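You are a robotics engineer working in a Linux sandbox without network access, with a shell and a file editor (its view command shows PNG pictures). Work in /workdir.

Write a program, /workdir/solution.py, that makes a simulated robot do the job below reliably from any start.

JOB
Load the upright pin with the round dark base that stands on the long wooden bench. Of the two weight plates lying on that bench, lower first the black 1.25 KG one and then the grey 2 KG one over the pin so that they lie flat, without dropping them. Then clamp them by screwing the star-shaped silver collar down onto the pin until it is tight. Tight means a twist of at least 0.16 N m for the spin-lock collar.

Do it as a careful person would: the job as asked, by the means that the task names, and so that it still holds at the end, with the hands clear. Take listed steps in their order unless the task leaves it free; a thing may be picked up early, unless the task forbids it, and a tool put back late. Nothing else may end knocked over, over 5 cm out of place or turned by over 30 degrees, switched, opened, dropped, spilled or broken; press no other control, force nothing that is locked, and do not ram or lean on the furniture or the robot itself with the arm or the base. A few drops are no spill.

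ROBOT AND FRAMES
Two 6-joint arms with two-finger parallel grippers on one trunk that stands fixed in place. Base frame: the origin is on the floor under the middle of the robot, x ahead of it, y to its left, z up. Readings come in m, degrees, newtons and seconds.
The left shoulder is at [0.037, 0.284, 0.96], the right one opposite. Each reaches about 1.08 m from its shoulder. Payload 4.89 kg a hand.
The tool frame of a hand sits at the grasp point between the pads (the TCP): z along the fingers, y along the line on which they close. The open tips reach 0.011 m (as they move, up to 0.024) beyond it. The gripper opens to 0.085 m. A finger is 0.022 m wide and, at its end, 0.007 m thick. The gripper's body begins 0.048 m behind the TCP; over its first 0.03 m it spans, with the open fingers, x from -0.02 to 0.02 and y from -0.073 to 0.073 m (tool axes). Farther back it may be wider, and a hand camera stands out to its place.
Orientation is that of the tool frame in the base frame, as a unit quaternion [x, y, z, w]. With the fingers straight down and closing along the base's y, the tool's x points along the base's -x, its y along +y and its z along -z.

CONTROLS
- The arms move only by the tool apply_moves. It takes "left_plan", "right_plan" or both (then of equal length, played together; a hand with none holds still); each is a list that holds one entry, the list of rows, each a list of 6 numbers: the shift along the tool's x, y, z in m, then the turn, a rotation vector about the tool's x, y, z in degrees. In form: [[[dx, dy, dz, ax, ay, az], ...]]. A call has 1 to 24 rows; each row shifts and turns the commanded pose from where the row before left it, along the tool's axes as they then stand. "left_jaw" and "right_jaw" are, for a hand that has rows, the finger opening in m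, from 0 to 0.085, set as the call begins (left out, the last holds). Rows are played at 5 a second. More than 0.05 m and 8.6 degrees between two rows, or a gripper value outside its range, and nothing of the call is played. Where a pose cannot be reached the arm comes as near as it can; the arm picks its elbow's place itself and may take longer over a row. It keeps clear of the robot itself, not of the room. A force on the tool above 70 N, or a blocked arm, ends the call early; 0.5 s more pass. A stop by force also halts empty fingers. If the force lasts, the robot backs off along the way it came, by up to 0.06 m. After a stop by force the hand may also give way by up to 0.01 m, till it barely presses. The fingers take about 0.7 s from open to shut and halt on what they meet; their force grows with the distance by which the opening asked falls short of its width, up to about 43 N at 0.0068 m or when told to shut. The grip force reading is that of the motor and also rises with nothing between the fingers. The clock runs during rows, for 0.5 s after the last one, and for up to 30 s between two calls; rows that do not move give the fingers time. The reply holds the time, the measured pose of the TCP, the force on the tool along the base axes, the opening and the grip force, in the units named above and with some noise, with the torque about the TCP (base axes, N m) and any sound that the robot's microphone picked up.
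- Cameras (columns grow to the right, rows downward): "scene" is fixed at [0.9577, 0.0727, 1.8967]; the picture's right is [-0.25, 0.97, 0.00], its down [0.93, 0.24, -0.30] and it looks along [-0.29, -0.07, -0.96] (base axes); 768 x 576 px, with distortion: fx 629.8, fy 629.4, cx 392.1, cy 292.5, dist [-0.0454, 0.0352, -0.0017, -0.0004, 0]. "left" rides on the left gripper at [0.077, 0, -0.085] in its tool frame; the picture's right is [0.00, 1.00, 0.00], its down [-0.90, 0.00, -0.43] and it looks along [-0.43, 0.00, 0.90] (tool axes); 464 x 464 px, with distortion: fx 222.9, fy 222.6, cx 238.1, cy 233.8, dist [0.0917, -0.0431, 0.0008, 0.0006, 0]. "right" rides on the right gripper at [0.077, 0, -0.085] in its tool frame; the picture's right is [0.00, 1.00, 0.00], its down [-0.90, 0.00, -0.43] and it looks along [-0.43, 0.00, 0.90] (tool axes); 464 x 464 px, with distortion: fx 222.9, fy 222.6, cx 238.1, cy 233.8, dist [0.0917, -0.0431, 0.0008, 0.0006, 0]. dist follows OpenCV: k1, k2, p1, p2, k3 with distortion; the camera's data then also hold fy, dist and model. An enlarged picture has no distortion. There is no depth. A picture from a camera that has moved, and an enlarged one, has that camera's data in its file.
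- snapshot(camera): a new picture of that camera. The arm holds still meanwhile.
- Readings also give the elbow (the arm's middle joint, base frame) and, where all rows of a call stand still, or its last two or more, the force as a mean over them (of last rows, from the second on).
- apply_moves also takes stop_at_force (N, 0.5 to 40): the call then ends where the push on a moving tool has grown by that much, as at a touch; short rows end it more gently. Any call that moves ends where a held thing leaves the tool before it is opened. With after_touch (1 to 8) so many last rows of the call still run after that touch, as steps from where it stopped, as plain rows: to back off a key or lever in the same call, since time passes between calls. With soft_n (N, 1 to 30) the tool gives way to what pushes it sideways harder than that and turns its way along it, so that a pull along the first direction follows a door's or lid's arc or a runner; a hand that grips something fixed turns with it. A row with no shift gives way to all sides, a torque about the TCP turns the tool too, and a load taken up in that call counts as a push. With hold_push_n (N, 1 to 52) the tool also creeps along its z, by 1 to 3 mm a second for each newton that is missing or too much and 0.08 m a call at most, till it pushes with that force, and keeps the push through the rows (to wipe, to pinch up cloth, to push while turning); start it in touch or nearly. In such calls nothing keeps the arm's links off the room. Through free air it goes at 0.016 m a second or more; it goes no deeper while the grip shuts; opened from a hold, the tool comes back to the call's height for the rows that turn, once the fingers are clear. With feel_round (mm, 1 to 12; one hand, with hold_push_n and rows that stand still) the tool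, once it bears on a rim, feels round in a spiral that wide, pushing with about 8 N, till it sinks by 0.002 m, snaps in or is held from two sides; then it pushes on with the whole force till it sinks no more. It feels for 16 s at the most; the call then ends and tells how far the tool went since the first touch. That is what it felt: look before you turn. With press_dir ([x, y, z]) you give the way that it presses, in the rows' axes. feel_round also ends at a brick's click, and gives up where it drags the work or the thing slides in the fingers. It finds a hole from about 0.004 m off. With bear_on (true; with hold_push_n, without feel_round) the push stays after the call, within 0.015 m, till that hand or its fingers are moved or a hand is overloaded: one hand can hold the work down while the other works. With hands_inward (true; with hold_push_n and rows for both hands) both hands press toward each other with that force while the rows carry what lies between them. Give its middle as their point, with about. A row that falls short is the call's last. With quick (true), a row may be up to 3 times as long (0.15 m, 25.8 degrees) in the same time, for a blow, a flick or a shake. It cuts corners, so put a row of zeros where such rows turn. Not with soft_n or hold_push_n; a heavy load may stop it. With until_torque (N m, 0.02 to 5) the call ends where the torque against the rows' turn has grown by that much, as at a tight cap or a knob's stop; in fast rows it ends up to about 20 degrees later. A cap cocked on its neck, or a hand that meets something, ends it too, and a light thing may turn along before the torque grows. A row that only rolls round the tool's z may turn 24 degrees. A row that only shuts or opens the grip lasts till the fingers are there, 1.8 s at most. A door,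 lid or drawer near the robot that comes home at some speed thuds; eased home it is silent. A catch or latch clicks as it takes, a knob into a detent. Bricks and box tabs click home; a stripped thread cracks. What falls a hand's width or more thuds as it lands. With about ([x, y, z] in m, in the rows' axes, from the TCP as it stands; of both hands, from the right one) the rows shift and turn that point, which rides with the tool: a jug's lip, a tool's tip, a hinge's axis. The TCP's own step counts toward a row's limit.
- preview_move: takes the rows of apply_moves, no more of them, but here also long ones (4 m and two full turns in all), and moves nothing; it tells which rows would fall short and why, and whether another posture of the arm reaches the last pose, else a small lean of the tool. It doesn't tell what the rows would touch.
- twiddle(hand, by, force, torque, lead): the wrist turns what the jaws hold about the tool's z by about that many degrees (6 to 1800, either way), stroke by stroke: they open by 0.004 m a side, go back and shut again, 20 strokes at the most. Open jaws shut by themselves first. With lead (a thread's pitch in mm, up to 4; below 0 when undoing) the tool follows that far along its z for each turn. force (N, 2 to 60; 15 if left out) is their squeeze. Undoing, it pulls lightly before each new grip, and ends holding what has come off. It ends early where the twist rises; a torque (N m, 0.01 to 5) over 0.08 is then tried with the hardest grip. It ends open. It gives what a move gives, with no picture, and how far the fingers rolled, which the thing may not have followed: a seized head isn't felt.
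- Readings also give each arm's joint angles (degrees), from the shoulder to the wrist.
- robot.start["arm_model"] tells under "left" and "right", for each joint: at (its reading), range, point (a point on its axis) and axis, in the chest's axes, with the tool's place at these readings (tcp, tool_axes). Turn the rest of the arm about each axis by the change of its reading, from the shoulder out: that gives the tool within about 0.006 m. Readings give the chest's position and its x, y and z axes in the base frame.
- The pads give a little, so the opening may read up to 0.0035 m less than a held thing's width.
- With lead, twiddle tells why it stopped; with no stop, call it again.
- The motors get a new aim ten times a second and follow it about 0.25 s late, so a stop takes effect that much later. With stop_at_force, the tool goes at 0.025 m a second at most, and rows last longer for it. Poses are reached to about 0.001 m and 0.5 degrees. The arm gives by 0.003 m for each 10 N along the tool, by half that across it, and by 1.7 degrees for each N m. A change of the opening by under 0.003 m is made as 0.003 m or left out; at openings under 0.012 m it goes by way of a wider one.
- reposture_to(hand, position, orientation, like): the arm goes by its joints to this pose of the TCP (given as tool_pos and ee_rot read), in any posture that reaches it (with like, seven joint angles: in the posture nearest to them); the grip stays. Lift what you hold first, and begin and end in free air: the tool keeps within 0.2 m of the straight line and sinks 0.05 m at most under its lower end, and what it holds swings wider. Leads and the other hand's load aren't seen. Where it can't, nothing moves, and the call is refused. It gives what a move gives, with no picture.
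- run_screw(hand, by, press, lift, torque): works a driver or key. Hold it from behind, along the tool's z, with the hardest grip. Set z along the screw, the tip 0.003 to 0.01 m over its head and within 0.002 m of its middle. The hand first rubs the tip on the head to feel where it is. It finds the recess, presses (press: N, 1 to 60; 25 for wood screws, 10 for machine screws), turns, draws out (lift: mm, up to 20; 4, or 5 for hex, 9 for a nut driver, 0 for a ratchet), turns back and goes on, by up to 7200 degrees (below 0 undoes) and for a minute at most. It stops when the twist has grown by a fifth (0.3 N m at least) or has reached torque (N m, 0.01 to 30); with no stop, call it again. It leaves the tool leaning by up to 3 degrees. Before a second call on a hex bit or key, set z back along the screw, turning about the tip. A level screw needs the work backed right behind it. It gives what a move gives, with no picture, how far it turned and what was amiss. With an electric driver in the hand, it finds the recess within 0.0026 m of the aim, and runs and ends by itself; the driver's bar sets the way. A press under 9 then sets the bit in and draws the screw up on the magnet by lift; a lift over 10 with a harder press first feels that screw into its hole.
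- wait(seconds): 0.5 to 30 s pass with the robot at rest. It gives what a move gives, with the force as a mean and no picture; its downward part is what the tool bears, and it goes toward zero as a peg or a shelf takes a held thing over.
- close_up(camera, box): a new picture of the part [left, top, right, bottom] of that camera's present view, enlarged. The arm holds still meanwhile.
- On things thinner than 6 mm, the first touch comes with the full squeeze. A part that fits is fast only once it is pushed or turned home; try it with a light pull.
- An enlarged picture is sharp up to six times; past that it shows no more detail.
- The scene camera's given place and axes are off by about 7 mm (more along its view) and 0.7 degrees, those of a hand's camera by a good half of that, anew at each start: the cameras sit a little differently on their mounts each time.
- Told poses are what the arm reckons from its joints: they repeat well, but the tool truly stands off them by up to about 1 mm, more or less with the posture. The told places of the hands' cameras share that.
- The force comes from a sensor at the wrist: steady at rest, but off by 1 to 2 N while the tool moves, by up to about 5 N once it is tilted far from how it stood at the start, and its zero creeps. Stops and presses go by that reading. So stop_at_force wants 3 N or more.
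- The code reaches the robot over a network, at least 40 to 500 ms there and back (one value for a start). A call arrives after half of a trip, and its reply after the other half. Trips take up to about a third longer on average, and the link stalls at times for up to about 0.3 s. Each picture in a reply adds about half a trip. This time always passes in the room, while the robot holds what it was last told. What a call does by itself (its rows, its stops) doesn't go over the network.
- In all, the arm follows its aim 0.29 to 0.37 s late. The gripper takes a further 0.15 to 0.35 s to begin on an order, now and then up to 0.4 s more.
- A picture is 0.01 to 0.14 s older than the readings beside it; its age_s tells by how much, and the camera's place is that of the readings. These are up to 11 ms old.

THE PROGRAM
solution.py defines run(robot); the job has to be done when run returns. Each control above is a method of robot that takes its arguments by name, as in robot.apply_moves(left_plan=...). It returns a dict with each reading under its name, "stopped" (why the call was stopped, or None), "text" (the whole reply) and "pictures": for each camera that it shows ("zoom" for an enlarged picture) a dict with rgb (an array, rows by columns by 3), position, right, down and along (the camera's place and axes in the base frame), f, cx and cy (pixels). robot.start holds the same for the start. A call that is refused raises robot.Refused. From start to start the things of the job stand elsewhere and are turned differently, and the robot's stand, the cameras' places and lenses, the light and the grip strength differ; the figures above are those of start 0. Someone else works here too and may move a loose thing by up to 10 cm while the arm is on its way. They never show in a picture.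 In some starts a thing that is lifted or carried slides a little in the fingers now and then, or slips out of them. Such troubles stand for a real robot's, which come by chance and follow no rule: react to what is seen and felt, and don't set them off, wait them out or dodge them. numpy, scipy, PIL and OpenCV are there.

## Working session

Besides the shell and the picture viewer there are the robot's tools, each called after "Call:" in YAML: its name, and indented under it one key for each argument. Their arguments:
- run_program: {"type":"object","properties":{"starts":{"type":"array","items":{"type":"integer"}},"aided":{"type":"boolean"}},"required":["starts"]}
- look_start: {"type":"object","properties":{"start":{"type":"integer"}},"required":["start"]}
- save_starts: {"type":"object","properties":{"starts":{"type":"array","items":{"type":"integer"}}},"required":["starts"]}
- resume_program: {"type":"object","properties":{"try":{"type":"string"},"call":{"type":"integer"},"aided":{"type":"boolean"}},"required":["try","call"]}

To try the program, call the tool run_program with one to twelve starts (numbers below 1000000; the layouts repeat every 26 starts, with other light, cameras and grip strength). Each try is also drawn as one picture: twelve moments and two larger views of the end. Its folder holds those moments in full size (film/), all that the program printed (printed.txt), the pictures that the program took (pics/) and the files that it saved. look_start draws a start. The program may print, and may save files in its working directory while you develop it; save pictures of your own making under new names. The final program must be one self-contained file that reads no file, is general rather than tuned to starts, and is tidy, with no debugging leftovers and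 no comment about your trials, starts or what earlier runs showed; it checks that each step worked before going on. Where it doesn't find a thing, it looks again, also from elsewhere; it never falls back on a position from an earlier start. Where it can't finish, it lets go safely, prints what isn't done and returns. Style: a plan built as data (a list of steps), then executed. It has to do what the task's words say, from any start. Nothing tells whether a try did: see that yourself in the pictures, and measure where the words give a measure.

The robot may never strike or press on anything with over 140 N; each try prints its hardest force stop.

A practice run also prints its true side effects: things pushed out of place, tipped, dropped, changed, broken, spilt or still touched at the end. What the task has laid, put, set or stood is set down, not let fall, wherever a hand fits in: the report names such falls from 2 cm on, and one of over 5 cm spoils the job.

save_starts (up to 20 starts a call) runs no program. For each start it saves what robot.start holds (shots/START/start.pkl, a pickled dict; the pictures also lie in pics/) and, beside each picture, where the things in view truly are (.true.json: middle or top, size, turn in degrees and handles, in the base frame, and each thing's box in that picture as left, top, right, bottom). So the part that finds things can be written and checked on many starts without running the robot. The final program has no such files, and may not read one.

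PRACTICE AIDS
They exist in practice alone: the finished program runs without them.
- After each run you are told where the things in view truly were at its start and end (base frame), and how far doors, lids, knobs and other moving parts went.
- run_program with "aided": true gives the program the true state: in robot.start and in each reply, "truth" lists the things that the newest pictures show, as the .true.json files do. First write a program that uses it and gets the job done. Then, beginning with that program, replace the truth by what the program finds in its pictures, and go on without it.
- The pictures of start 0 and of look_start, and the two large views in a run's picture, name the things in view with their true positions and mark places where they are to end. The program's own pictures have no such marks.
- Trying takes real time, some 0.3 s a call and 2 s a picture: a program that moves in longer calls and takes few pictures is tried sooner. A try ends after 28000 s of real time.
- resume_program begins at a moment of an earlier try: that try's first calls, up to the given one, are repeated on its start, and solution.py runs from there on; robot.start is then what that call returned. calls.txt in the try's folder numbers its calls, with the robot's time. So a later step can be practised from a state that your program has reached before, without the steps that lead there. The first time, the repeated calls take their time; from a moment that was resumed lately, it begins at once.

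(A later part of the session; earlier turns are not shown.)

```bash
cd /workdir && cat dev/e6.py dev/lib.py dev/c2.py dev/pre.py dev/base.py dev/draw.py dev/t_room.py dev/util.py dev/mont.py; ls runs
```

```text
def ext(w): return 0.024-0.0572*(1-np.sqrt(1-((w/2-0.006)/0.0572)**2))
def tr(b):
    r=b.r.snapshot(camera='scene')
    return [(t['name'][:4],t['centre'],t['yaw'],t['tilt']) for t in r['truth'] if t['name'] in('weight plate','loading pin','spin-lock collar')]
def wall(b,h,c,to):
    s=1 if h=='left' else -1
    off=np.array([0,0.046*s,0])
    b.move(**{h:(np.array([*c,0.90])+off,DOWN)},jaw={h:0.085})
    b.move(**{h:(np.array([*c,0.83])+off,DOWN)},step=0.02)
    b.move(**{h:(np.array([*c,0.80])+off,DOWN)},step=0.005,stop_at_force=6)
    b.move(**{h:b.cmd[h]},jaw={h:0.0},hold=4); b.show('shut')
    b.move(**{h:(np.array([*c,0.812])+off,DOWN)},step=0.004,hold=3); b.show('lift')
    b.move(**{h:(np.array([*to,0.812])+off,DOWN)},step=0.015,hold=3); print(tr(b))
    b.move(**{h:(np.array([*to,0.797])+off,DOWN)},step=0.003,hold=3); b.show('down')
    b.move(**{h:b.cmd[h]},jaw={h:0.085},hold=4)
    b.move(**{h:(np.array([*to,0.92])+off,DOWN)},step=0.02); print(tr(b))
def two(b,c,R0,ang,pin,seat,w=0.085,al=15,F=45):
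    c=np.array(c)
    a=np.radians(al); r=np.sqrt(R0**2-(w/2)**2)+0.011*np.cos(a)+ext(w)*np.sin(a)
    z=0.78+0.003+0.011*np.sin(a)+ext(w)*np.cos(a)
    u=np.array([np.cos(np.radians(ang)),np.sin(np.radians(ang)),0]); t=np.array([-u[1],u[0],0]); Z=np.array([0,0,1.])
    def both(c,r,z): return dict(left=side(c,ang,r,z,al),right=side(c,ang+180,r,z,al))
    b.move(**both(c,r+0.02,0.92),jaw={'left':w,'right':w})
    b.move(**both(c,r+0.012,0.83),step=0.02)
    b.move(**both(c,r+0.012,z),step=0.01)
    b.move(**both(c,r+0.001,z),step=0.004)
    def st(tag):
        pl,pr=b.pose('left')[0],b.pose('right')[0]; fl=np.array(b.last['left_force']);fr=np.array(b.last['right_force'])
        print(tag,'gap %.1f zl %.1f zr %.1f'%((pl-pr)@u*1e3,(pl[2]-z)*1e3,(pr[2]-z)*1e3),'F %.0f fz %.1f %.1f'%((fl-fr)@u/2,fl[2],fr[2]),'Fxy',(fl+fr)[:2],'mid',(pl+pr)[:2]/2,(b.last['stopped'] or '')[:60])
    def step(c,zt,Ft,n=3):
        pl,pr=b.pose('left')[0],b.pose('right')[0]; f=(np.array(b.last['left_force'])-b.last['right_force'])@u/2
        d=np.clip((Ft-f)/3500,-0.004,0.004)
        m=np.array([*c,0])-(pl+pr)/2; m[2]=0; y=-(pl-pr)@t/2
        b.move(left=(b.cmd['left'][0]-u*d+Z*(zt-pl[2])+(m+0.7*y*t),None),right=(b.cmd['right'][0]+u*d+Z*(zt-pr[2])+(m-0.7*y*t),None),n=n,hold=2)
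    for i in range(5): step(c,z,F)
    st('sq')
    for dz in (0.004,0.005,0.006,0.01,0.045,0.085):
        step(c,z+dz,F,n=4); st('up')
    for k in np.linspace(0,1,6)[1:]:
        step(c+(pin-c)*k,z+0.085,F,n=5); st('go')
    step(pin,z+0.085,F); st('over'); print(tr(b)); b.snap('left','hl%d'%ang);b.snap('right','hr%d'%ang)
    for dz in (0.08,0.076,0.073,0.07,0.06,0.045,seat+0.004,seat,seat-0.002):
        step(pin,z+dz,F); st('dn')
    print(tr(b))
    b.move(**both(pin,r+0.01,z+seat+0.001),step=0.003); st('rel')
    b.move(**both(pin,r+0.04,0.95),step=0.02); print(tr(b))
def run(robot):
    b=Bot(robot); pin=np.array([0.803,0.082])
    b.move(left=side([0.76,0.27],55,0.11,0.82,15),right=side([0.76,0.27],235,0.11,0.82,15),step=0.005)
    two(b,[0.76,0.271],0.08,55,pin,0.01)
    b.move(left=([0.6,0.3,0.95],DOWN),right=([0.7,-0.2,0.95],DOWN))
    wall(b,'right',[0.735,-0.397],[0.735,-0.26])
    two(b,[0.735,-0.26],0.078,125,pin,0.03)
    b.move(left=([0.6,0.35,0.95],DOWN),right=([0.82,-0.12,0.95],DOWN))
    co=np.array([0.82,-0.12])
    b.move(right=([*co,0.85],DOWN))
    c=b.snap('right','co_a'); b.zoom('right',c,[*co,0.8],0.05,'co_az')
    b.move(right=([*co,0.801],DOWN),step=0.01)
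    b.move(right=b.cmd['right'],jaw={'right':0},hold=5); b.show('grip')
    b.move(right=([*co,0.90],DOWN),step=0.015); print(tr(b))
    c=b.snap('right','co_b'); b.zoom('right',c,[*co,0.9],0.05,'co_bz')
    b.move(right=([*pin,0.90],DOWN),step=0.02); b.show('over')
    c=b.snap('right','co_c'); b.zoom('right',c,[*pin,0.88],0.05,'co_cz')
    b.move(right=([*pin,0.86],DOWN),step=0.002,stop_at_force=4); b.show('touch'); print(tr(b))
import numpy as np, cv2, pickle
from scipy.spatial.transform import Rotation as Rot
from PIL import Image
np.set_printoptions(precision=4, suppress=True, linewidth=200)
import builtins
LOG=open('log.txt','w')
def print(*a):
    builtins.print(*a,file=LOG,flush=True)
def unit(v):
    v=np.asarray(v,float); return v/np.linalg.norm(v)
def frame(z,xh):
    z=unit(z); x=unit(np.asarray(xh,float)-z*np.dot(xh,z)); return np.column_stack([x,np.cross(z,x),z])
DOWN=frame([0,0,-1],[-1,0,0])
def rz(d): return Rot.from_euler('z',d,degrees=True).as_matrix()
def proj(c,P):
    P=np.asarray(P,float)-np.asarray(c['position'])
    x=P@np.asarray(c['right']);y=P@np.asarray(c['down']);z=P@np.asarray(c['along'])
    x=x/z;y=y/z
    if c.get('dist') is not None:
        k1,k2,p1,p2,k3=c['dist'];r=x*x+y*y;g=1+k1*r+k2*r*r+k3*r**3
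        x,y=x*g+2*p1*x*y+p2*(r+2*x*x),y*g+p1*(r+2*y*y)+2*p2*x*y
    return np.stack([c['f']*x+c['cx'],c.get('fy',c['f'])*y+c['cy']],-1)
class Bot:
    def __init__(s,robot):
        s.r=robot; s.last=robot.start; s.cmd={}; s.sync(); s.n=0
    def pose(s,h):
        return np.array(s.last[h+'_tool_pos']),Rot.from_quat(s.last[h+'_ee_rot']).as_matrix()
    def sync(s,hs=('left','right')):
        for h in hs: s.cmd[h]=s.pose(h)
    def show(s,tag=''):
        l=s.last
        print(tag,'t',l['time'],'stop',(l['stopped'] or '')[:70])
        for h in('left','right'):
            p,R=s.pose(h)
            print('  ',h[0],p,'e',np.round((p-s.cmd[h][0])*1000,1),'r',np.round(Rot.from_matrix(R@s.cmd[h][1].T).as_rotvec(degrees=True),1),'F',l[h+'_force'],'M',l[h+'_moment'],'w',l[h+'_width'],l[h+'_gripper_force'])
    def move(s,left=None,right=None,step=0.04,ang=7,n=None,hold=0,jaw={},**kw):
        tg={h:t for h,t in(('left',left),('right',right)) if t is not None}
        tg={h:(np.asarray(t[0],float),t[1] if t[1] is not None else s.cmd[h][1]) for h,t in tg.items()}
        if n is None:
            n=1
            for h,(p,R) in tg.items():
                p0,R0=s.cmd[h]
                n=max(n,int(np.ceil(np.linalg.norm(p-p0)/step)),int(np.ceil(np.degrees(Rot.from_matrix(R0.T@R).magnitude())/ang)))
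        rows={}
        for h,(p,R) in tg.items():
            p0,R0=s.cmd[h]; rv=Rot.from_matrix(R0.T@R).as_rotvec()/n; d=(p-p0)/n
            rr=[];Rc=R0
            for i in range(n):
                rr.append([float(v) for v in list(Rc.T@d)+list(np.degrees(rv))]); Rc=Rc@Rot.from_rotvec(rv).as_matrix()
            rows[h]=rr+[[0.0]*6]*hold
        N=n+hold
        for i in range(0,N,24):
            a={h+'_plan':[rows[h][i:i+24]] for h in rows}
            for h in jaw: a[h+'_jaw']=jaw[h]
            s.last=s.r.apply_moves(**a,**kw)
            if s.last['stopped']: break
        if s.last['stopped']: s.sync(list(tg))
        else:
            for h in tg: s.cmd[h]=tg[h]
        return s.last
    def snap(s,cam,name=None):
        r=s.r.snapshot(camera=cam); c=r['pictures'][cam]
        if name: pickle.dump((c,{k:v for k,v in r.items() if k!='pictures'}),open(name+'.pkl','wb'))
        return c
    def zoom(s,cam,c,P,half,name=None):
        u=proj(c,P); d=np.linalg.norm(np.asarray(P)-c['position']); h=half/d*c['f']
        r=s.r.close_up(camera=cam,box=[float(u[0]-h),float(u[1]-h),float(u[0]+h),float(u[1]+h)])
        z=r['pictures']['zoom']
        if name: pickle.dump((z,{k:v for k,v in r.items() if k!='pictures'}),open(name+'.pkl','wb'))
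        return z
DATA=[]
def run(robot):
    rig=Rig(robot); eyes=Eyes(rig); last={}
    call=rig.call
    def spy(control,**a):
        r=call(control,**a)
        if 'pictures' in r and r['pictures']:
            last['pic']=list(r['pictures'].values())[0]
            last['truth']=[t for t in r['truth'] if 'key ' not in t['name']+' ']
            for t in r['truth']:
                if t['name'] in('loading pin','spin-lock collar'): last[t['name']]=t['centre']
        return r
    rig.call=spy
    def keep(hand,name,meta=None): DATA.append(dict(hand=hand,name=name,meta=meta,pic=last['pic'],truth=last['truth'],pose=tuple(rig.pose(hand))))
    S=dict(zip(HANDS,(1,-1)))
    park={h:Pose(np.array([0.45,0.45*s,1.10]),0.0,-UP) for h,s in S.items()}
    for y in (0.30,0.16):
        rig.move({h:Pose(np.array([0.77,y*s,1.15]),0.0,tipped(0.0,10)) for h,s in S.items()},rest=2)
        for h in HANDS: eyes.wide(h); keep(h,'over',y)
    rig.move(park)
    for hand in HANDS:
        for k,(roll,d,tilt,dw) in enumerate(((0,0.20,25,0),(0,0.16,28,55),(110,0.21,22,0),(-110,0.15,22,0),(0,0.16,28,-55))):
            c=at_height(last['loading pin'],0.785); way=float(arm_posture(hand,Pose(c,0.0,-UP))[1])
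            for f in(1,.8,.6,.4,0):
                al=tipped(way+dw*f,tilt); P=Pose(c-d*al,way+roll,al)
                if shortfall(hand,P)==0: break
            rig.move({hand:P},rest=2); eyes.close(hand,c,0.08); keep(hand,'pin',(roll,d,tilt,dw*f))
        if 'spin-lock collar' in last:
            for k in range(2):
                c=at_height(last['spin-lock collar'],0.80); P=viewpoint(hand,c,0.11)
                if k: P=P._replace(yaw=P.yaw*0.8+20)
                if shortfall(hand,P)==0:
                    rig.move({hand:P},rest=2); eyes.close(hand,c,0.05); keep(hand,'collar')
        rig.move({hand:rig.pose(hand).at_height(0.96)})
        rig.move({hand:park[hand]})
    pickle.dump(DATA,open('data.pkl','wb'))
import pickle, builtins, time
np.set_printoptions(precision=4, suppress=True, linewidth=200)
_LOG=open('log.txt','w')
def log(*a):
    builtins.print(*a,file=_LOG,flush=True)
import pickle,sys,time,glob,json
exec(''.join(open(f).read() for f in sorted(glob.glob('/workdir/src/*.py'))))
exec(open('/workdir/dev/draw.py').read())
np.set_printoptions(precision=2,suppress=True,linewidth=200)
def runs(p): return sorted(glob.glob(p),key=lambda f:int(f.split('start')[1].split('/')[0]))
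def true(d,name): return [at_height(t['centre'],0.78) for t in d['truth'] if t['name']==name]
from PIL import Image
def overlay(v,shape,foot,half,txt='',size=300,window=0.001):
    z=np.mean([c[1] for c in shape.circles]); u=v.project(foot+UP*z); k=size/(2*half*v.scale(foot+UP*z))
    M=np.array([[k,0,size/2-k*u[0]],[0,k,size/2-k*u[1]]])
    im=cv2.warpAffine(v.rgb.astype(np.uint8),M,(size,size),flags=cv2.INTER_CUBIC)
    o,n=expected_edges(v,shape,foot)
    for p in (v.project(foot+o)-u)*k+size/2: cv2.circle(im,(int(round(p[0])),int(round(p[1]))),0,(255,0,0),-1)
    e=trace(v,shape,foot,window)
    for p in (e.pixels-u)*k+size/2: cv2.circle(im,(int(round(p[0])),int(round(p[1]))),1,(0,255,0),-1)
    cv2.putText(im,txt,(3,14),0,0.45,(0,255,255),1)
    return im
def sheet(ims,cols,f='v/a.png'):
    ims=list(ims)+[np.zeros_like(ims[0])]*(-len(ims)%cols)
    Image.fromarray(np.vstack([np.hstack(ims[i:i+cols]) for i in range(0,len(ims),cols)])).save(f)
exec(open('dev/base.py').read())
CAL=pickle.load(open('dev/cal.pkl','rb')); ims=[]; ROOMS={}
for f in runs('runs/012*/data.pkl'):
    D=pickle.load(open(f,'rb')); s=f.split('start')[1].split('/')[0]
    T={n:[t for d in D[:4] for t in true(d,n)] for n in('weight plate','loading pin','spin-lock collar')}
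    t0=time.time()
    SS=[Survey(View(d['pic']).corrected(CAL.get((s,d['hand']),np.zeros(6))),0.78) for d in D[:4]]
    t1=time.time()
    def g(k,n): return ' '.join('%.2f(%d,%.1f)'%(x.merit,min(apart(x.foot,t) for t in T[n])*1e3,x.brightness) for x in distinct([x for S in SS[:2] for x in getattr(S,k)])[:3])
    print(s,'P',g('plates','weight plate'),'|B',g('bases','loading pin'),'|C',g('collars','spin-lock collar'),'t%.1f'%((t1-t0)/4))
    pl=sorted(T['weight plate'],key=lambda p:-p[1])
    places=dict(black=pl[0],grey=pl[-1],pin=T['loading pin'][0],collar=T['spin-lock collar'][0])
    room=Room(SS[:2],bodies_of(places,0)); ROOMS[s]=(room,dict(places))
    im=np.where(SS[0].seen[...,None],SS[0].rgb,SS[1].rgb).astype(np.uint8).copy(); im[room.clear==0]=(255,0,0); im[room.inside==0]//=3
    for k,name in enumerate(PLATES):
        t0=time.time()
        try: r=plan_route(room,places,name)
        except Setback as e: print('   ',e); break
        print('    ',name,'pin move %.0f'%(apart(r.pin,places['pin'])*1e3),'stage %.0f'%(apart(r.spot,places[name])*1e3),r.spot[:2],r.axis,'t%.1f'%(time.time()-t0))
        col=((0,255,255),(0,255,0))[k]
        for c in (r.pin,r.spot):
            cv2.circle(im,MAP.index(c)[::-1].tolist(),40,col,1)
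            for p in clamp_poses(name,c,r.axis,CLAMP_GAP).values():
                for b,rad in zip(p.balls()[[0,1,8]],GRIPPER[[0,1,8],3]): cv2.circle(im,MAP.index(b)[::-1].tolist(),int(rad/.002),col,1)
        places['pin']=r.pin; room=copy(room); room.bodies=bodies_of(places,k+1)
    ims.append(im[50:310,110:750])
sheet(ims,3); pickle.dump(ROOMS,open('dev/rooms.pkl','wb'))
import pickle,json,sys,time,glob
from PIL import Image
import numpy as np
np.set_printoptions(precision=4,suppress=True,linewidth=200)
def pic(f):
    d=json.load(open(f.replace('.png','.json'))); d['rgb']=np.array(Image.open(f).convert('RGB')); return d
import sys
from PIL import Image, ImageDraw
out=sys.argv[1]; cols=int(sys.argv[2]); w=int(sys.argv[3]); fs=sys.argv[4:]
ims=[Image.open(f).convert('RGB') for f in fs]
ims=[i.resize((w,int(i.height*w/i.width)),Image.LANCZOS) for i in ims]
h=max(i.height for i in ims); rows=(len(ims)+cols-1)//cols
M=Image.new('RGB',(cols*w,rows*h))
for k,i in enumerate(ims):
    ImageDraw.Draw(i).text((4,4),fs[k].split('/')[-1],fill=(0,255,0))
    M.paste(i,((k%cols)*w,(k//cols)*h))
M.save(out)
003_start0
004_start0
005_start0
006_start0
007_start0
008_start0
009_start0
010_start0
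011_start0
011_start12
011_start21
012_start1
012_start14
012_start18
012_start2
012_start21
012_start22
012_start23
012_start3
012_start4
012_start6
012_start7
012_start8
```

View /workdir/start0/pics/000_scene.png

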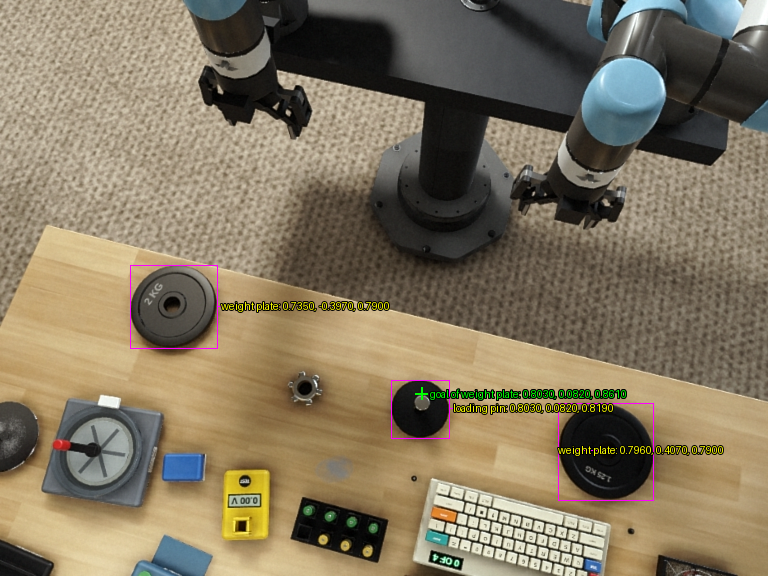

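```bash
cd /workdir && cat dev/e7.py dev/e8.py; for d in runs/007_start0 runs/008_start0 runs/009_start0 runs/010_start0; do echo == $d; ls $d; wc $d/log.txt; done; cut -c1-220 runs/010_start0/log.txt | head -90
```

```text
def run(robot):
    print(robot.start['stopped']); print(robot.start['text'])
    robot.snapshot(camera='scene')
def tr(b):
    r=b.r.snapshot(camera='scene')
    return [(t['name'][:4],t['centre'],t['yaw'],t['tilt']) for t in r['truth'] if t['name'] in('loading pin','spin-lock collar')]
def run(robot):
    b=Bot(robot); pin=np.array([0.803,0.082])
    def st(tag):
        l=b.last; ex=[x for x in l['text'].split('\n') if not x.startswith(('left','right_','chest','time','right joints'))]
        print(tag,l['time'],b.pose('right')[0],'j6',l['right_joint angles'][6],l['right_force'],l['right_moment'],l['right_width'],[e[:150] for e in ex],tr(b)[-1])
    for dx in (-0.0015,-0.0025,-0.004):
        b.sync();b.move(right=([pin[0]+dx,pin[1],0.884],DOWN),step=0.003)
        b.sync();b.move(right=([pin[0]+dx,pin[1],0.865],DOWN),step=0.002,stop_at_force=4); st('touch')
    def turn(deg,n,**kw):
        b.last=robot.apply_moves(right_plan=[[[0,0,0,0,0,deg/n]]*n],**kw)
    turn(0,4,hold_push_n=6); st('push')
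    turn(-120,10,hold_push_n=6); st('back')
    for i in range(4):
        turn(60,5,hold_push_n=6,until_torque=0.3); st('fwd')
    for i in range(6):
        b.last=robot.twiddle(hand='right',by=360,force=30,torque=0.3,lead=4); st('twiddle')
== runs/007_start0
calls.txt
film
film.png
log.txt
pics
printed.txt
solution.py
  39 1049 5181 runs/007_start0/log.txt
== runs/008_start0
calls.txt
co_a.pkl
co_az.pkl
co_b.pkl
co_bz.pkl
co_c.pkl
co_cz.pkl
film
film.png
hl125.pkl
hl55.pkl
hr125.pkl
hr55.pkl
log.txt
pics
printed.txt
solution.py
  74 1412 7061 runs/008_start0/log.txt
== runs/009_start0
calls.txt
film
film.png
log.txt
pics
printed.txt
solution.py
 23 144 989 runs/009_start0/log.txt
== runs/010_start0
calls.txt
film
film.png
log.txt
pics
printed.txt
solution.py
  15  570 3343 runs/010_start0/log.txt
touch 206.9 [0.802  0.0819 0.8782] j6 25.5 [-0.1, 1.1, 0.9] [-0.15, -0.03, -0.01] 0.0616 ['stops so far: 1, the hardest at 70 N', "stopped in row 6 (right hand): the force on the tool changed by as much as was asked; the
touch 211.0 [0.8007 0.082  0.8644] j6 25.6 [-0.5, 0.5, -1.1] [-0.09, -0.03, -0.01] 0.0616 ['stops so far: 1, the hardest at 70 N'] ('spin', [0.804, 0.082, 0.855], -90.0, 0)
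touch 216.1 [0.7992 0.0821 0.8656] j6 25.8 [-0.4, 0.4, -1.2] [-0.06, -0.07, -0.01] 0.0616 ['stops so far: 1, the hardest at 70 N'] ('spin', [0.803, 0.082, 0.857], -90.0, 1)
push 217.8 [0.7993 0.0816 0.8615] j6 25.7 [-1.4, -1.1, 6.6] [-0.01, -0.03, -0.02] 0.0616 ['stops so far: 1, the hardest at 70 N'] ('spin', [0.803, 0.082, 0.852], -90.0, 0)
back 220.8 [0.7984 0.0824 0.8595] j6 -93.5 [0.0, 2.7, 4.3] [-0.19, -0.01, -0.77] 0.0625 ['stops so far: 1, the hardest at 70 N'] ('spin', [0.797, 0.085, 0.853], 24.0, 0)
fwd 222.7 [0.7956 0.082  0.8583] j6 -35.1 [-11.5, -1.8, 6.1] [-0.08, 0.2, 0.06] 0.0625 ['stops so far: 1, the hardest at 70 N'] ('spin', [0.797, 0.085, 0.852], -34.0, 0)
fwd 224.6 [0.7943 0.0852 0.8575] j6 25.1 [-12.8, 5.8, 3.8] [-0.19, 0.06, 0.04] 0.0625 ['stops so far: 1, the hardest at 70 N'] ('spin', [0.797, 0.085, 0.851], -94.0, 0)
fwd 226.6 [0.7959 0.0878 0.8563] j6 85.1 [-2.2, 14.5, 2.6] [-0.03, 0.26, 0.04] 0.0625 ['stops so far: 1, the hardest at 70 N'] ('spin', [0.798, 0.085, 0.85], -154.0, 0)
fwd 228.5 [0.7992 0.0855 0.8553] j6 144.9 [5.5, 11.8, 3.8] [-0.02, 0.12, 0.02] 0.0625 ['stops so far: 1, the hardest at 70 N'] ('spin', [0.798, 0.083, 0.849], 146.0, 0)
twiddle 267.8 [0.7978 0.083  0.852 ] j6 46.0 [-0.5, 0.2, 0.4] [-0.03, -0.08, -0.02] 0.0768 ['stops so far: 1, the hardest at 70 N', 'fingers rolled: 318.0', 'strokes: 4', 'stopped: the twist at the wrist rose to the torq
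twiddle 281.4 [0.7976 0.0832 0.8524] j6 54.7 [-0.7, 0.4, -0.1] [-0.06, -0.11, -0.02] 0.0768 ['stops so far: 1, the hardest at 70 N', 'fingers rolled: 0.0', 'strokes: 2', 'stopped: the twist at the wrist rose to the torqu
twiddle 294.9 [0.7974 0.0835 0.8528] j6 60.3 [-0.3, 0.5, 0.5] [-0.07, -0.06, -0.02] 0.0772 ['stops so far: 1, the hardest at 70 N', 'fingers rolled: 0.0', 'strokes: 2', 'stopped: the twist at the wrist rose to the torque
twiddle 307.9 [0.7971 0.0839 0.8532] j6 67.4 [-0.1, 0.7, -0.2] [-0.11, -0.01, -0.02] 0.0768 ['stops so far: 1, the hardest at 70 N', 'fingers rolled: 0.0', 'strokes: 2', 'stopped: the twist at the wrist rose to the torqu
twiddle 321.1 [0.7968 0.0843 0.8538] j6 73.6 [0.0, 0.2, 0.3] [-0.05, 0.0, -0.02] 0.0768 ['stops so far: 1, the hardest at 70 N', 'fingers rolled: 0.0', 'strokes: 2', 'stopped: the twist at the wrist rose to the torque as
twiddle 334.3 [0.7965 0.0847 0.8543] j6 79.4 [0.1, 0.8, 0.0] [-0.12, -0.01, -0.02] 0.0768 ['stops so far: 1, the hardest at 70 N', 'fingers rolled: 0.0', 'strokes: 2', 'stopped: the twist at the wrist rose to the torque 
```

```bash
cd /workdir && cut -c1-200 runs/008_start0/log.txt | head -100; cat runs/008_start0/calls.txt | tail -5; cat dev/t_c2.py dev/t_tip.py
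```

```text
sq gap 159.0 zl 0.8 zr 0.8 F 44 fz -1.5 12.7 Fxy [-5.1 -3.9] mid [0.7602 0.2717] 
up gap 159.0 zl 0.9 zr 0.9 F 44 fz -7.2 7.8 Fxy [1.8 1.1] mid [0.7602 0.2717] 
up gap 159.1 zl 5.6 zr 1.2 F 44 fz -6.2 1.9 Fxy [-0.3  0.7] mid [0.76   0.2707] 
up gap 159.0 zl 5.9 zr 1.4 F 44 fz -5.6 -4.7 Fxy [ 0.  -0.1] mid [0.7596 0.2706] 
up gap 159.2 zl 9.7 zr 9.3 F 44 fz -6.5 -6.3 Fxy [-0.3 -0.2] mid [0.7601 0.2709] 
up gap 158.9 zl 44.1 zr 46.4 F 45 fz -6.4 -5.3 Fxy [ 0.2 -0.7] mid [0.76   0.2716] 
up gap 159.0 zl 85.6 zr 85.0 F 48 fz -6.7 -5.8 Fxy [-0.4  0.2] mid [0.76  0.271] 
go gap 159.1 zl 84.4 zr 85.5 F 44 fz -6.6 -5.3 Fxy [ 0.2 -0.1] mid [0.7684 0.2331] 
go gap 158.9 zl 84.7 zr 84.3 F 44 fz -6.5 -4.9 Fxy [-0.1  0. ] mid [0.777  0.1951] 
go gap 158.9 zl 84.9 zr 85.4 F 43 fz -6.4 -5.4 Fxy [0.  0.3] mid [0.7862 0.1577] 
go gap 158.8 zl 85.1 zr 86.4 F 45 fz -6.7 -5.1 Fxy [0.1 0.8] mid [0.7943 0.1198] 
go gap 159.1 zl 84.4 zr 85.2 F 43 fz -6.5 -5.1 Fxy [0.2 0.6] mid [0.8029 0.0818] 
over gap 159.1 zl 85.4 zr 84.8 F 45 fz -6.7 -5.4 Fxy [0.1 0.7] mid [0.8034 0.0821] 
[('weig', [0.804, 0.082, 0.874], -103.0, 0), ('load', [0.803, 0.082, 0.819], -83.0, 0), ('weig', [0.735, -0.397, 0.79], 164.0, 0)]
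dn gap 158.8 zl 80.5 zr 80.0 F 45 fz -5.9 -5.4 Fxy [ 0.  -0.5] mid [0.803 0.082] 
dn gap 158.7 zl 75.4 zr 75.7 F 45 fz -6.2 -5.5 Fxy [ 0.1 -0.4] mid [0.8031 0.0822] 
dn gap 158.9 zl 73.1 zr 73.0 F 45 fz -5.6 -5.4 Fxy [-0.1 -0.2] mid [0.8027 0.0818] 
dn gap 159.1 zl 70.1 zr 69.9 F 45 fz -6.2 -4.9 Fxy [ 0.2 -0.3] mid [0.803  0.0824] 
dn gap 158.8 zl 59.9 zr 59.9 F 46 fz -6.4 -4.8 Fxy [-0.5  0.1] mid [0.8031 0.0822] 
dn gap 158.7 zl 44.5 zr 45.0 F 44 fz -5.7 -5.0 Fxy [-0.2  0.2] mid [0.8034 0.0818] 
dn gap 159.0 zl 14.5 zr 13.6 F 45 fz -6.1 -4.9 Fxy [-0.2  0.1] mid [0.8025 0.0813] 
dn gap 158.9 zl 11.0 zr 10.9 F 44 fz -3.0 -4.5 Fxy [-1.3  0.9] mid [0.8029 0.0821] 
dn gap 159.0 zl 10.8 zr 10.9 F 46 fz 0.2 1.0 Fxy [-5.1 -0.3] mid [0.8037 0.0819] 
[('weig', [0.804, 0.082, 0.8], -103.0, 0), ('load', [0.803, 0.082, 0.819], -83.0, 0), ('weig', [0.735, -0.397, 0.79], 164.0, 0)]
rel gap 183.3 zl 10.7 zr 11.8 F -0 fz -0.2 0.5 Fxy [-0.2  0.3] mid [0.803  0.0812] 
[('weig', [0.803, 0.081, 0.8], -103.0, 0), ('load', [0.803, 0.082, 0.819], -83.0, 0), ('weig', [0.735, -0.397, 0.79], 164.0, 0)]
shut t 107.3 stop 
   l [0.5994 0.3018 0.9485] e [-0.6  1.8 -1.5] r [-0.1 -0.2 -0.3] F [-0.3, -0.4, -0.3] M [0.06, -0.06, -0.02] w 0.0851 0.0
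   r [ 0.7344 -0.442   0.8035] e [-0.6  1.   3.5] r [0.1 0.1 0. ] F [-0.7, 3.7, 4.5] M [0.86, -0.19, 0.08] w 0.0671 42.9
lift t 109.5 stop 
   l [0.6002 0.3012 0.9481] e [ 0.2  1.2 -1.9] r [ 0.  -0.2 -0.3] F [-0.3, -0.3, 0.1] M [0.05, -0.07, -0.01] w 0.0851 0.1
   r [ 0.7343 -0.4441  0.807 ] e [-0.7 -1.1 -5. ] r [-1.4  0.2  0. ] F [-0.1, 0.9, -19.3] M [-0.99, -0.02, -0.01] w 0.0671 42.2
[('weig', [0.803, 0.081, 0.8], -103.0, 0), ('load', [0.803, 0.082, 0.819], -83.0, 0), ('weig', [0.735, -0.263, 0.8], 164.0, 1), ('spin', [0.82, -0.12, 0.791], -90.0, 0)]
down t 115.6 stop 
   l [0.5999 0.3014 0.9483] e [-0.1  1.4 -1.7] r [ 0.  -0.2 -0.3] F [-0.2, 0.3, 0.2] M [-0.04, -0.04, -0.01] w 0.0851 0.1
   r [ 0.7351 -0.3072  0.8031] e [ 0.1 -1.2  6.1] r [0.5 0.  0.1] F [-1.5, 0.6, -5.6] M [-1.46, -0.12, -0.05] w 0.0671 42.8
[('weig', [0.803, 0.081, 0.8], -103.0, 0), ('load', [0.803, 0.082, 0.819], -83.0, 0), ('weig', [0.735, -0.263, 0.79], 164.0, 0), ('spin', [0.82, -0.12, 0.791], -90.0, 0)]
sq gap 154.3 zl 0.1 zr 1.8 F 45 fz 7.9 5.8 Fxy [ 2.3 -6.7] mid [ 0.7354 -0.2606] 
up gap 154.5 zl 0.3 zr 1.5 F 43 fz 0.8 2.9 Fxy [ 1.2 -6.7] mid [ 0.7349 -0.2595] 
up gap 154.4 zl 0.4 zr 1.5 F 45 fz -6.1 -5.4 Fxy [ 1.1 -2. ] mid [ 0.7347 -0.259 ] 
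up gap 154.2 zl 3.0 zr 4.2 F 45 fz -10.8 -9.4 Fxy [0.  0.8] mid [ 0.7343 -0.2596] 
up gap 154.5 zl 10.1 zr 10.2 F 45 fz -10.5 -9.5 Fxy [0.5 0.9] mid [ 0.7346 -0.2596] 
up gap 154.2 zl 46.0 zr 44.0 F 45 fz -10.2 -10.9 Fxy [0.2 1. ] mid [ 0.7352 -0.2604] 
up gap 154.4 zl 86.0 zr 85.3 F 46 fz -10.0 -10.0 Fxy [-0.3  0.9] mid [ 0.7351 -0.2601] 
go gap 154.2 zl 84.4 zr 84.4 F 44 fz -10.2 -9.3 Fxy [0.3 0.5] mid [ 0.7489 -0.1913] 
go gap 154.1 zl 86.3 zr 84.2 F 44 fz -9.5 -9.5 Fxy [0.6 0.3] mid [ 0.7627 -0.1227] 
go gap 154.3 zl 84.6 zr 84.5 F 43 fz -10.3 -9.7 Fxy [0.8 0.5] mid [ 0.776  -0.0557] 
go gap 154.1 zl 85.5 zr 83.0 F 43 fz -9.3 -9.8 Fxy [0.  0.6] mid [0.7898 0.0142] 
go gap 154.5 zl 85.6 zr 85.5 F 44 fz -10.8 -9.6 Fxy [1.  0.6] mid [0.8028 0.0808] 
over gap 154.4 zl 85.0 zr 84.7 F 44 fz -10.2 -10.2 Fxy [0.6 0.7] mid [0.8032 0.0818] 
[('weig', [0.803, 0.081, 0.8], -103.0, 0), ('load', [0.803, 0.082, 0.819], -83.0, 0), ('weig', [0.803, 0.081, 0.874], 164.0, 1), ('spin', [0.82, -0.12, 0.791], -90.0, 0)]
dn gap 154.4 zl 80.3 zr 79.8 F 45 fz -9.9 -9.8 Fxy [0.  0.7] mid [0.8034 0.0821] 
dn gap 154.4 zl 75.8 zr 76.0 F 46 fz -9.8 -9.8 Fxy [0.1 1. ] mid [0.8026 0.082 ] 
dn gap 153.9 zl 72.8 zr 73.4 F 45 fz -9.9 -9.4 Fxy [0.1 0.3] mid [0.8034 0.0819] 
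dn gap 154.3 zl 69.7 zr 69.9 F 45 fz -10.2 -9.5 Fxy [0.4 0.6] mid [0.8028 0.0822] 
dn gap 154.4 zl 60.5 zr 60.5 F 43 fz -10.5 -9.1 Fxy [-0.1  1.3] mid [0.8029 0.082 ] 
dn gap 154.2 zl 44.4 zr 45.3 F 45 fz -10.1 -9.6 Fxy [0.1 0.9] mid [0.8034 0.0819] 
dn gap 154.5 zl 34.6 zr 33.6 F 45 fz -10.3 -9.7 Fxy [0.6 1. ] mid [0.8025 0.0818] 
dn gap 154.2 zl 30.7 zr 31.9 F 45 fz -9.5 -5.6 Fxy [0.3 0.5] mid [0.8033 0.0821] 
dn gap 154.3 zl 30.6 zr 31.9 F 45 fz -4.5 -0.6 Fxy [0.1 1.3] mid [0.8033 0.0822] 
[('weig', [0.803, 0.081, 0.8], -103.0, 0), ('load', [0.803, 0.082, 0.819], -83.0, 0), ('weig', [0.803, 0.082, 0.82], 164.0, 0), ('spin', [0.82, -0.12, 0.791], -90.0, 0)]
rel gap 179.3 zl 31.7 zr 32.3 F -0 fz -0.8 0.3 Fxy [0.6 1. ] mid [0.8019 0.082 ] 
[('weig', [0.803, 0.081, 0.8], -103.0, 0), ('load', [0.803, 0.082, 0.819], -83.0, 0), ('weig', [0.802, 0.082, 0.82], 164.0, 0), ('spin', [0.82, -0.12, 0.791], -90.0, 0)]
grip t 194.2 stop 
   l [0.6094 0.3377 0.8794] e [  9.4 -12.3 -70.6] r [-0.3 -0.5 -0.3] F [-0.3, -0.1, -0.1] M [0.02, -0.05, -0.02] w 0.0851 0.0
   r [ 0.8202 -0.1195  0.8003] e [ 0.2  0.5 -0.7] r [ 0.2 -0.2 -0.1] F [-0.6, 1.0, -0.2] M [-0.16, -0.07, -0.01] w 0.0616 41.9
[('weig', [0.803, 0.081, 0.8], -103.0, 0), ('load', [0.803, 0.082, 0.819], -83.0, 0), ('weig', [0.802, 0.082, 0.82], 164.0, 0), ('spin', [0.823, -0.12, 0.89], -90.0, 0)]
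over t 199.9 stop 
   l [0.6095 0.3377 0.8793] e [  9.5 -12.3 -70.7] r [-0.3 -0.5 -0.3] F [-0.4, 0.1, -0.1] M [0.0, -0.06, -0.01] w 0.0851 0.1
   r [0.8029 0.0824 0.8987] e [-0.1  0.4 -1.3] r [ 0.1 -0.2 -0.1] F [0.1, 0.5, -0.8] M [-0.07, 0.0, -0.01] w 0.0616 42.2
touch t 203.7 stop stopped in row 14 (right hand): the force on the tool changed by as mu
   l [0.6094 0.3377 0.8794] e [  9.4 -12.3 -70.6] r [-0.3 -0.5 -0.3] F [0.0, 0.0, -0.3] M [0.0, 0.0, 0.0] w 0.0851 0.0
   r [0.8031 0.0822 0.8781] e [0. 0. 0.] r [0. 0. 0.] F [-0.5, 0.7, 0.6] M [-0.1, -0.09, -0.01] w 0.0616 41.8
[('weig', [0.803, 0.081, 0.8], -103.0, 0), ('load', [0.803, 0.082, 0.819], -83.0, 0), ('weig', [0.802, 0.082, 0.82], 164.0, 0), ('spin', [0.807, 0.082, 0.869], -90.0, 0)]
117 199.9 s apply_moves
118 200.0 s snapshot
119 200.2 s close_up
120 203.7 s apply_moves
121 203.8 s snapshot
exec(open('dev/base.py').read())
ims=[]; CAL={}
for f in runs('runs/012*/data.pkl'):
    D=pickle.load(open(f,'rb')); s=f.split('start')[1].split('/')[0]
    for hand in HANDS:
        ds=[d for d in D if d['hand']==hand and d['name']=='pin']
        tr=[true(d,'loading pin')[0] for d in ds]
        t0=time.time()
        try: err,foot=calibrate([View(d['pic']) for d in ds],SHAPES['pin'],tr[-1]+[.004,-.004,0])
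        except Setback as e: print(s,hand,'FAIL',[round(apart(t,tr[-1]),3) for t in tr]); continue
        CAL[s,hand]=err
        out='%s %s %s %s e %s t%.1f'%(s,hand[0],err[:3]*1e3,np.degrees(err[3:]),(foot-tr[-1])*1e3,time.time()-t0)
        for d in D:
            if d['hand']==hand and d['name']=='collar':
                v=View(d['pic']).corrected(err); t=true(d,'spin-lock collar')[0]
                p,q=locate([v],SHAPES['collar'],t+[.005,-.004,foot[2]-.78],0.02); a=lug_heading(v,p)
                out+=' | %s q%.2f a%.0f'%((p-t)[:2]*1e3,q,wrap(a-90,60))
                ims.append(overlay(v,SHAPES['collar'],p,0.04,'%s %s q%.2f a%.0f'%(s,(p-t)[:2]*1e3,q,wrap(a-90,60)),230))
        print(out)
sheet(ims,8); pickle.dump(CAL,open('dev/cal.pkl','wb'))
exec(open('dev/t_cal.py').read().split('for f in sorted')[0]); exec(open('dev/draw.py').read())
ims=[]
for f,hand in(('runs/011_start0/data.pkl','left'),('runs/011_start12/data.pkl','right')):
    D=pickle.load(open(f,'rb'))
    ds=[d for d in D if d.get('hand')==hand and d['name']=='pin']
    tr=at_height([t for t in ds[0]['truth'] if t['name']=='loading pin'][0]['centre'],0.78)
    V=[View(d['pic']) for d in ds]; x,foot,_=cal(V,SHAPES['pin'],tr,1e-5)
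    for v in V[:9]:
        v=v.corrected(x[:6]); p,q=locate([v],SHAPES['tip'],tr,0.005)
        ims.append(overlay(v,SHAPES['tip'],p,0.02,'%s q%.2f'%((p-foot)[:2]*1e3,q)))
sheet(ims,6)
```

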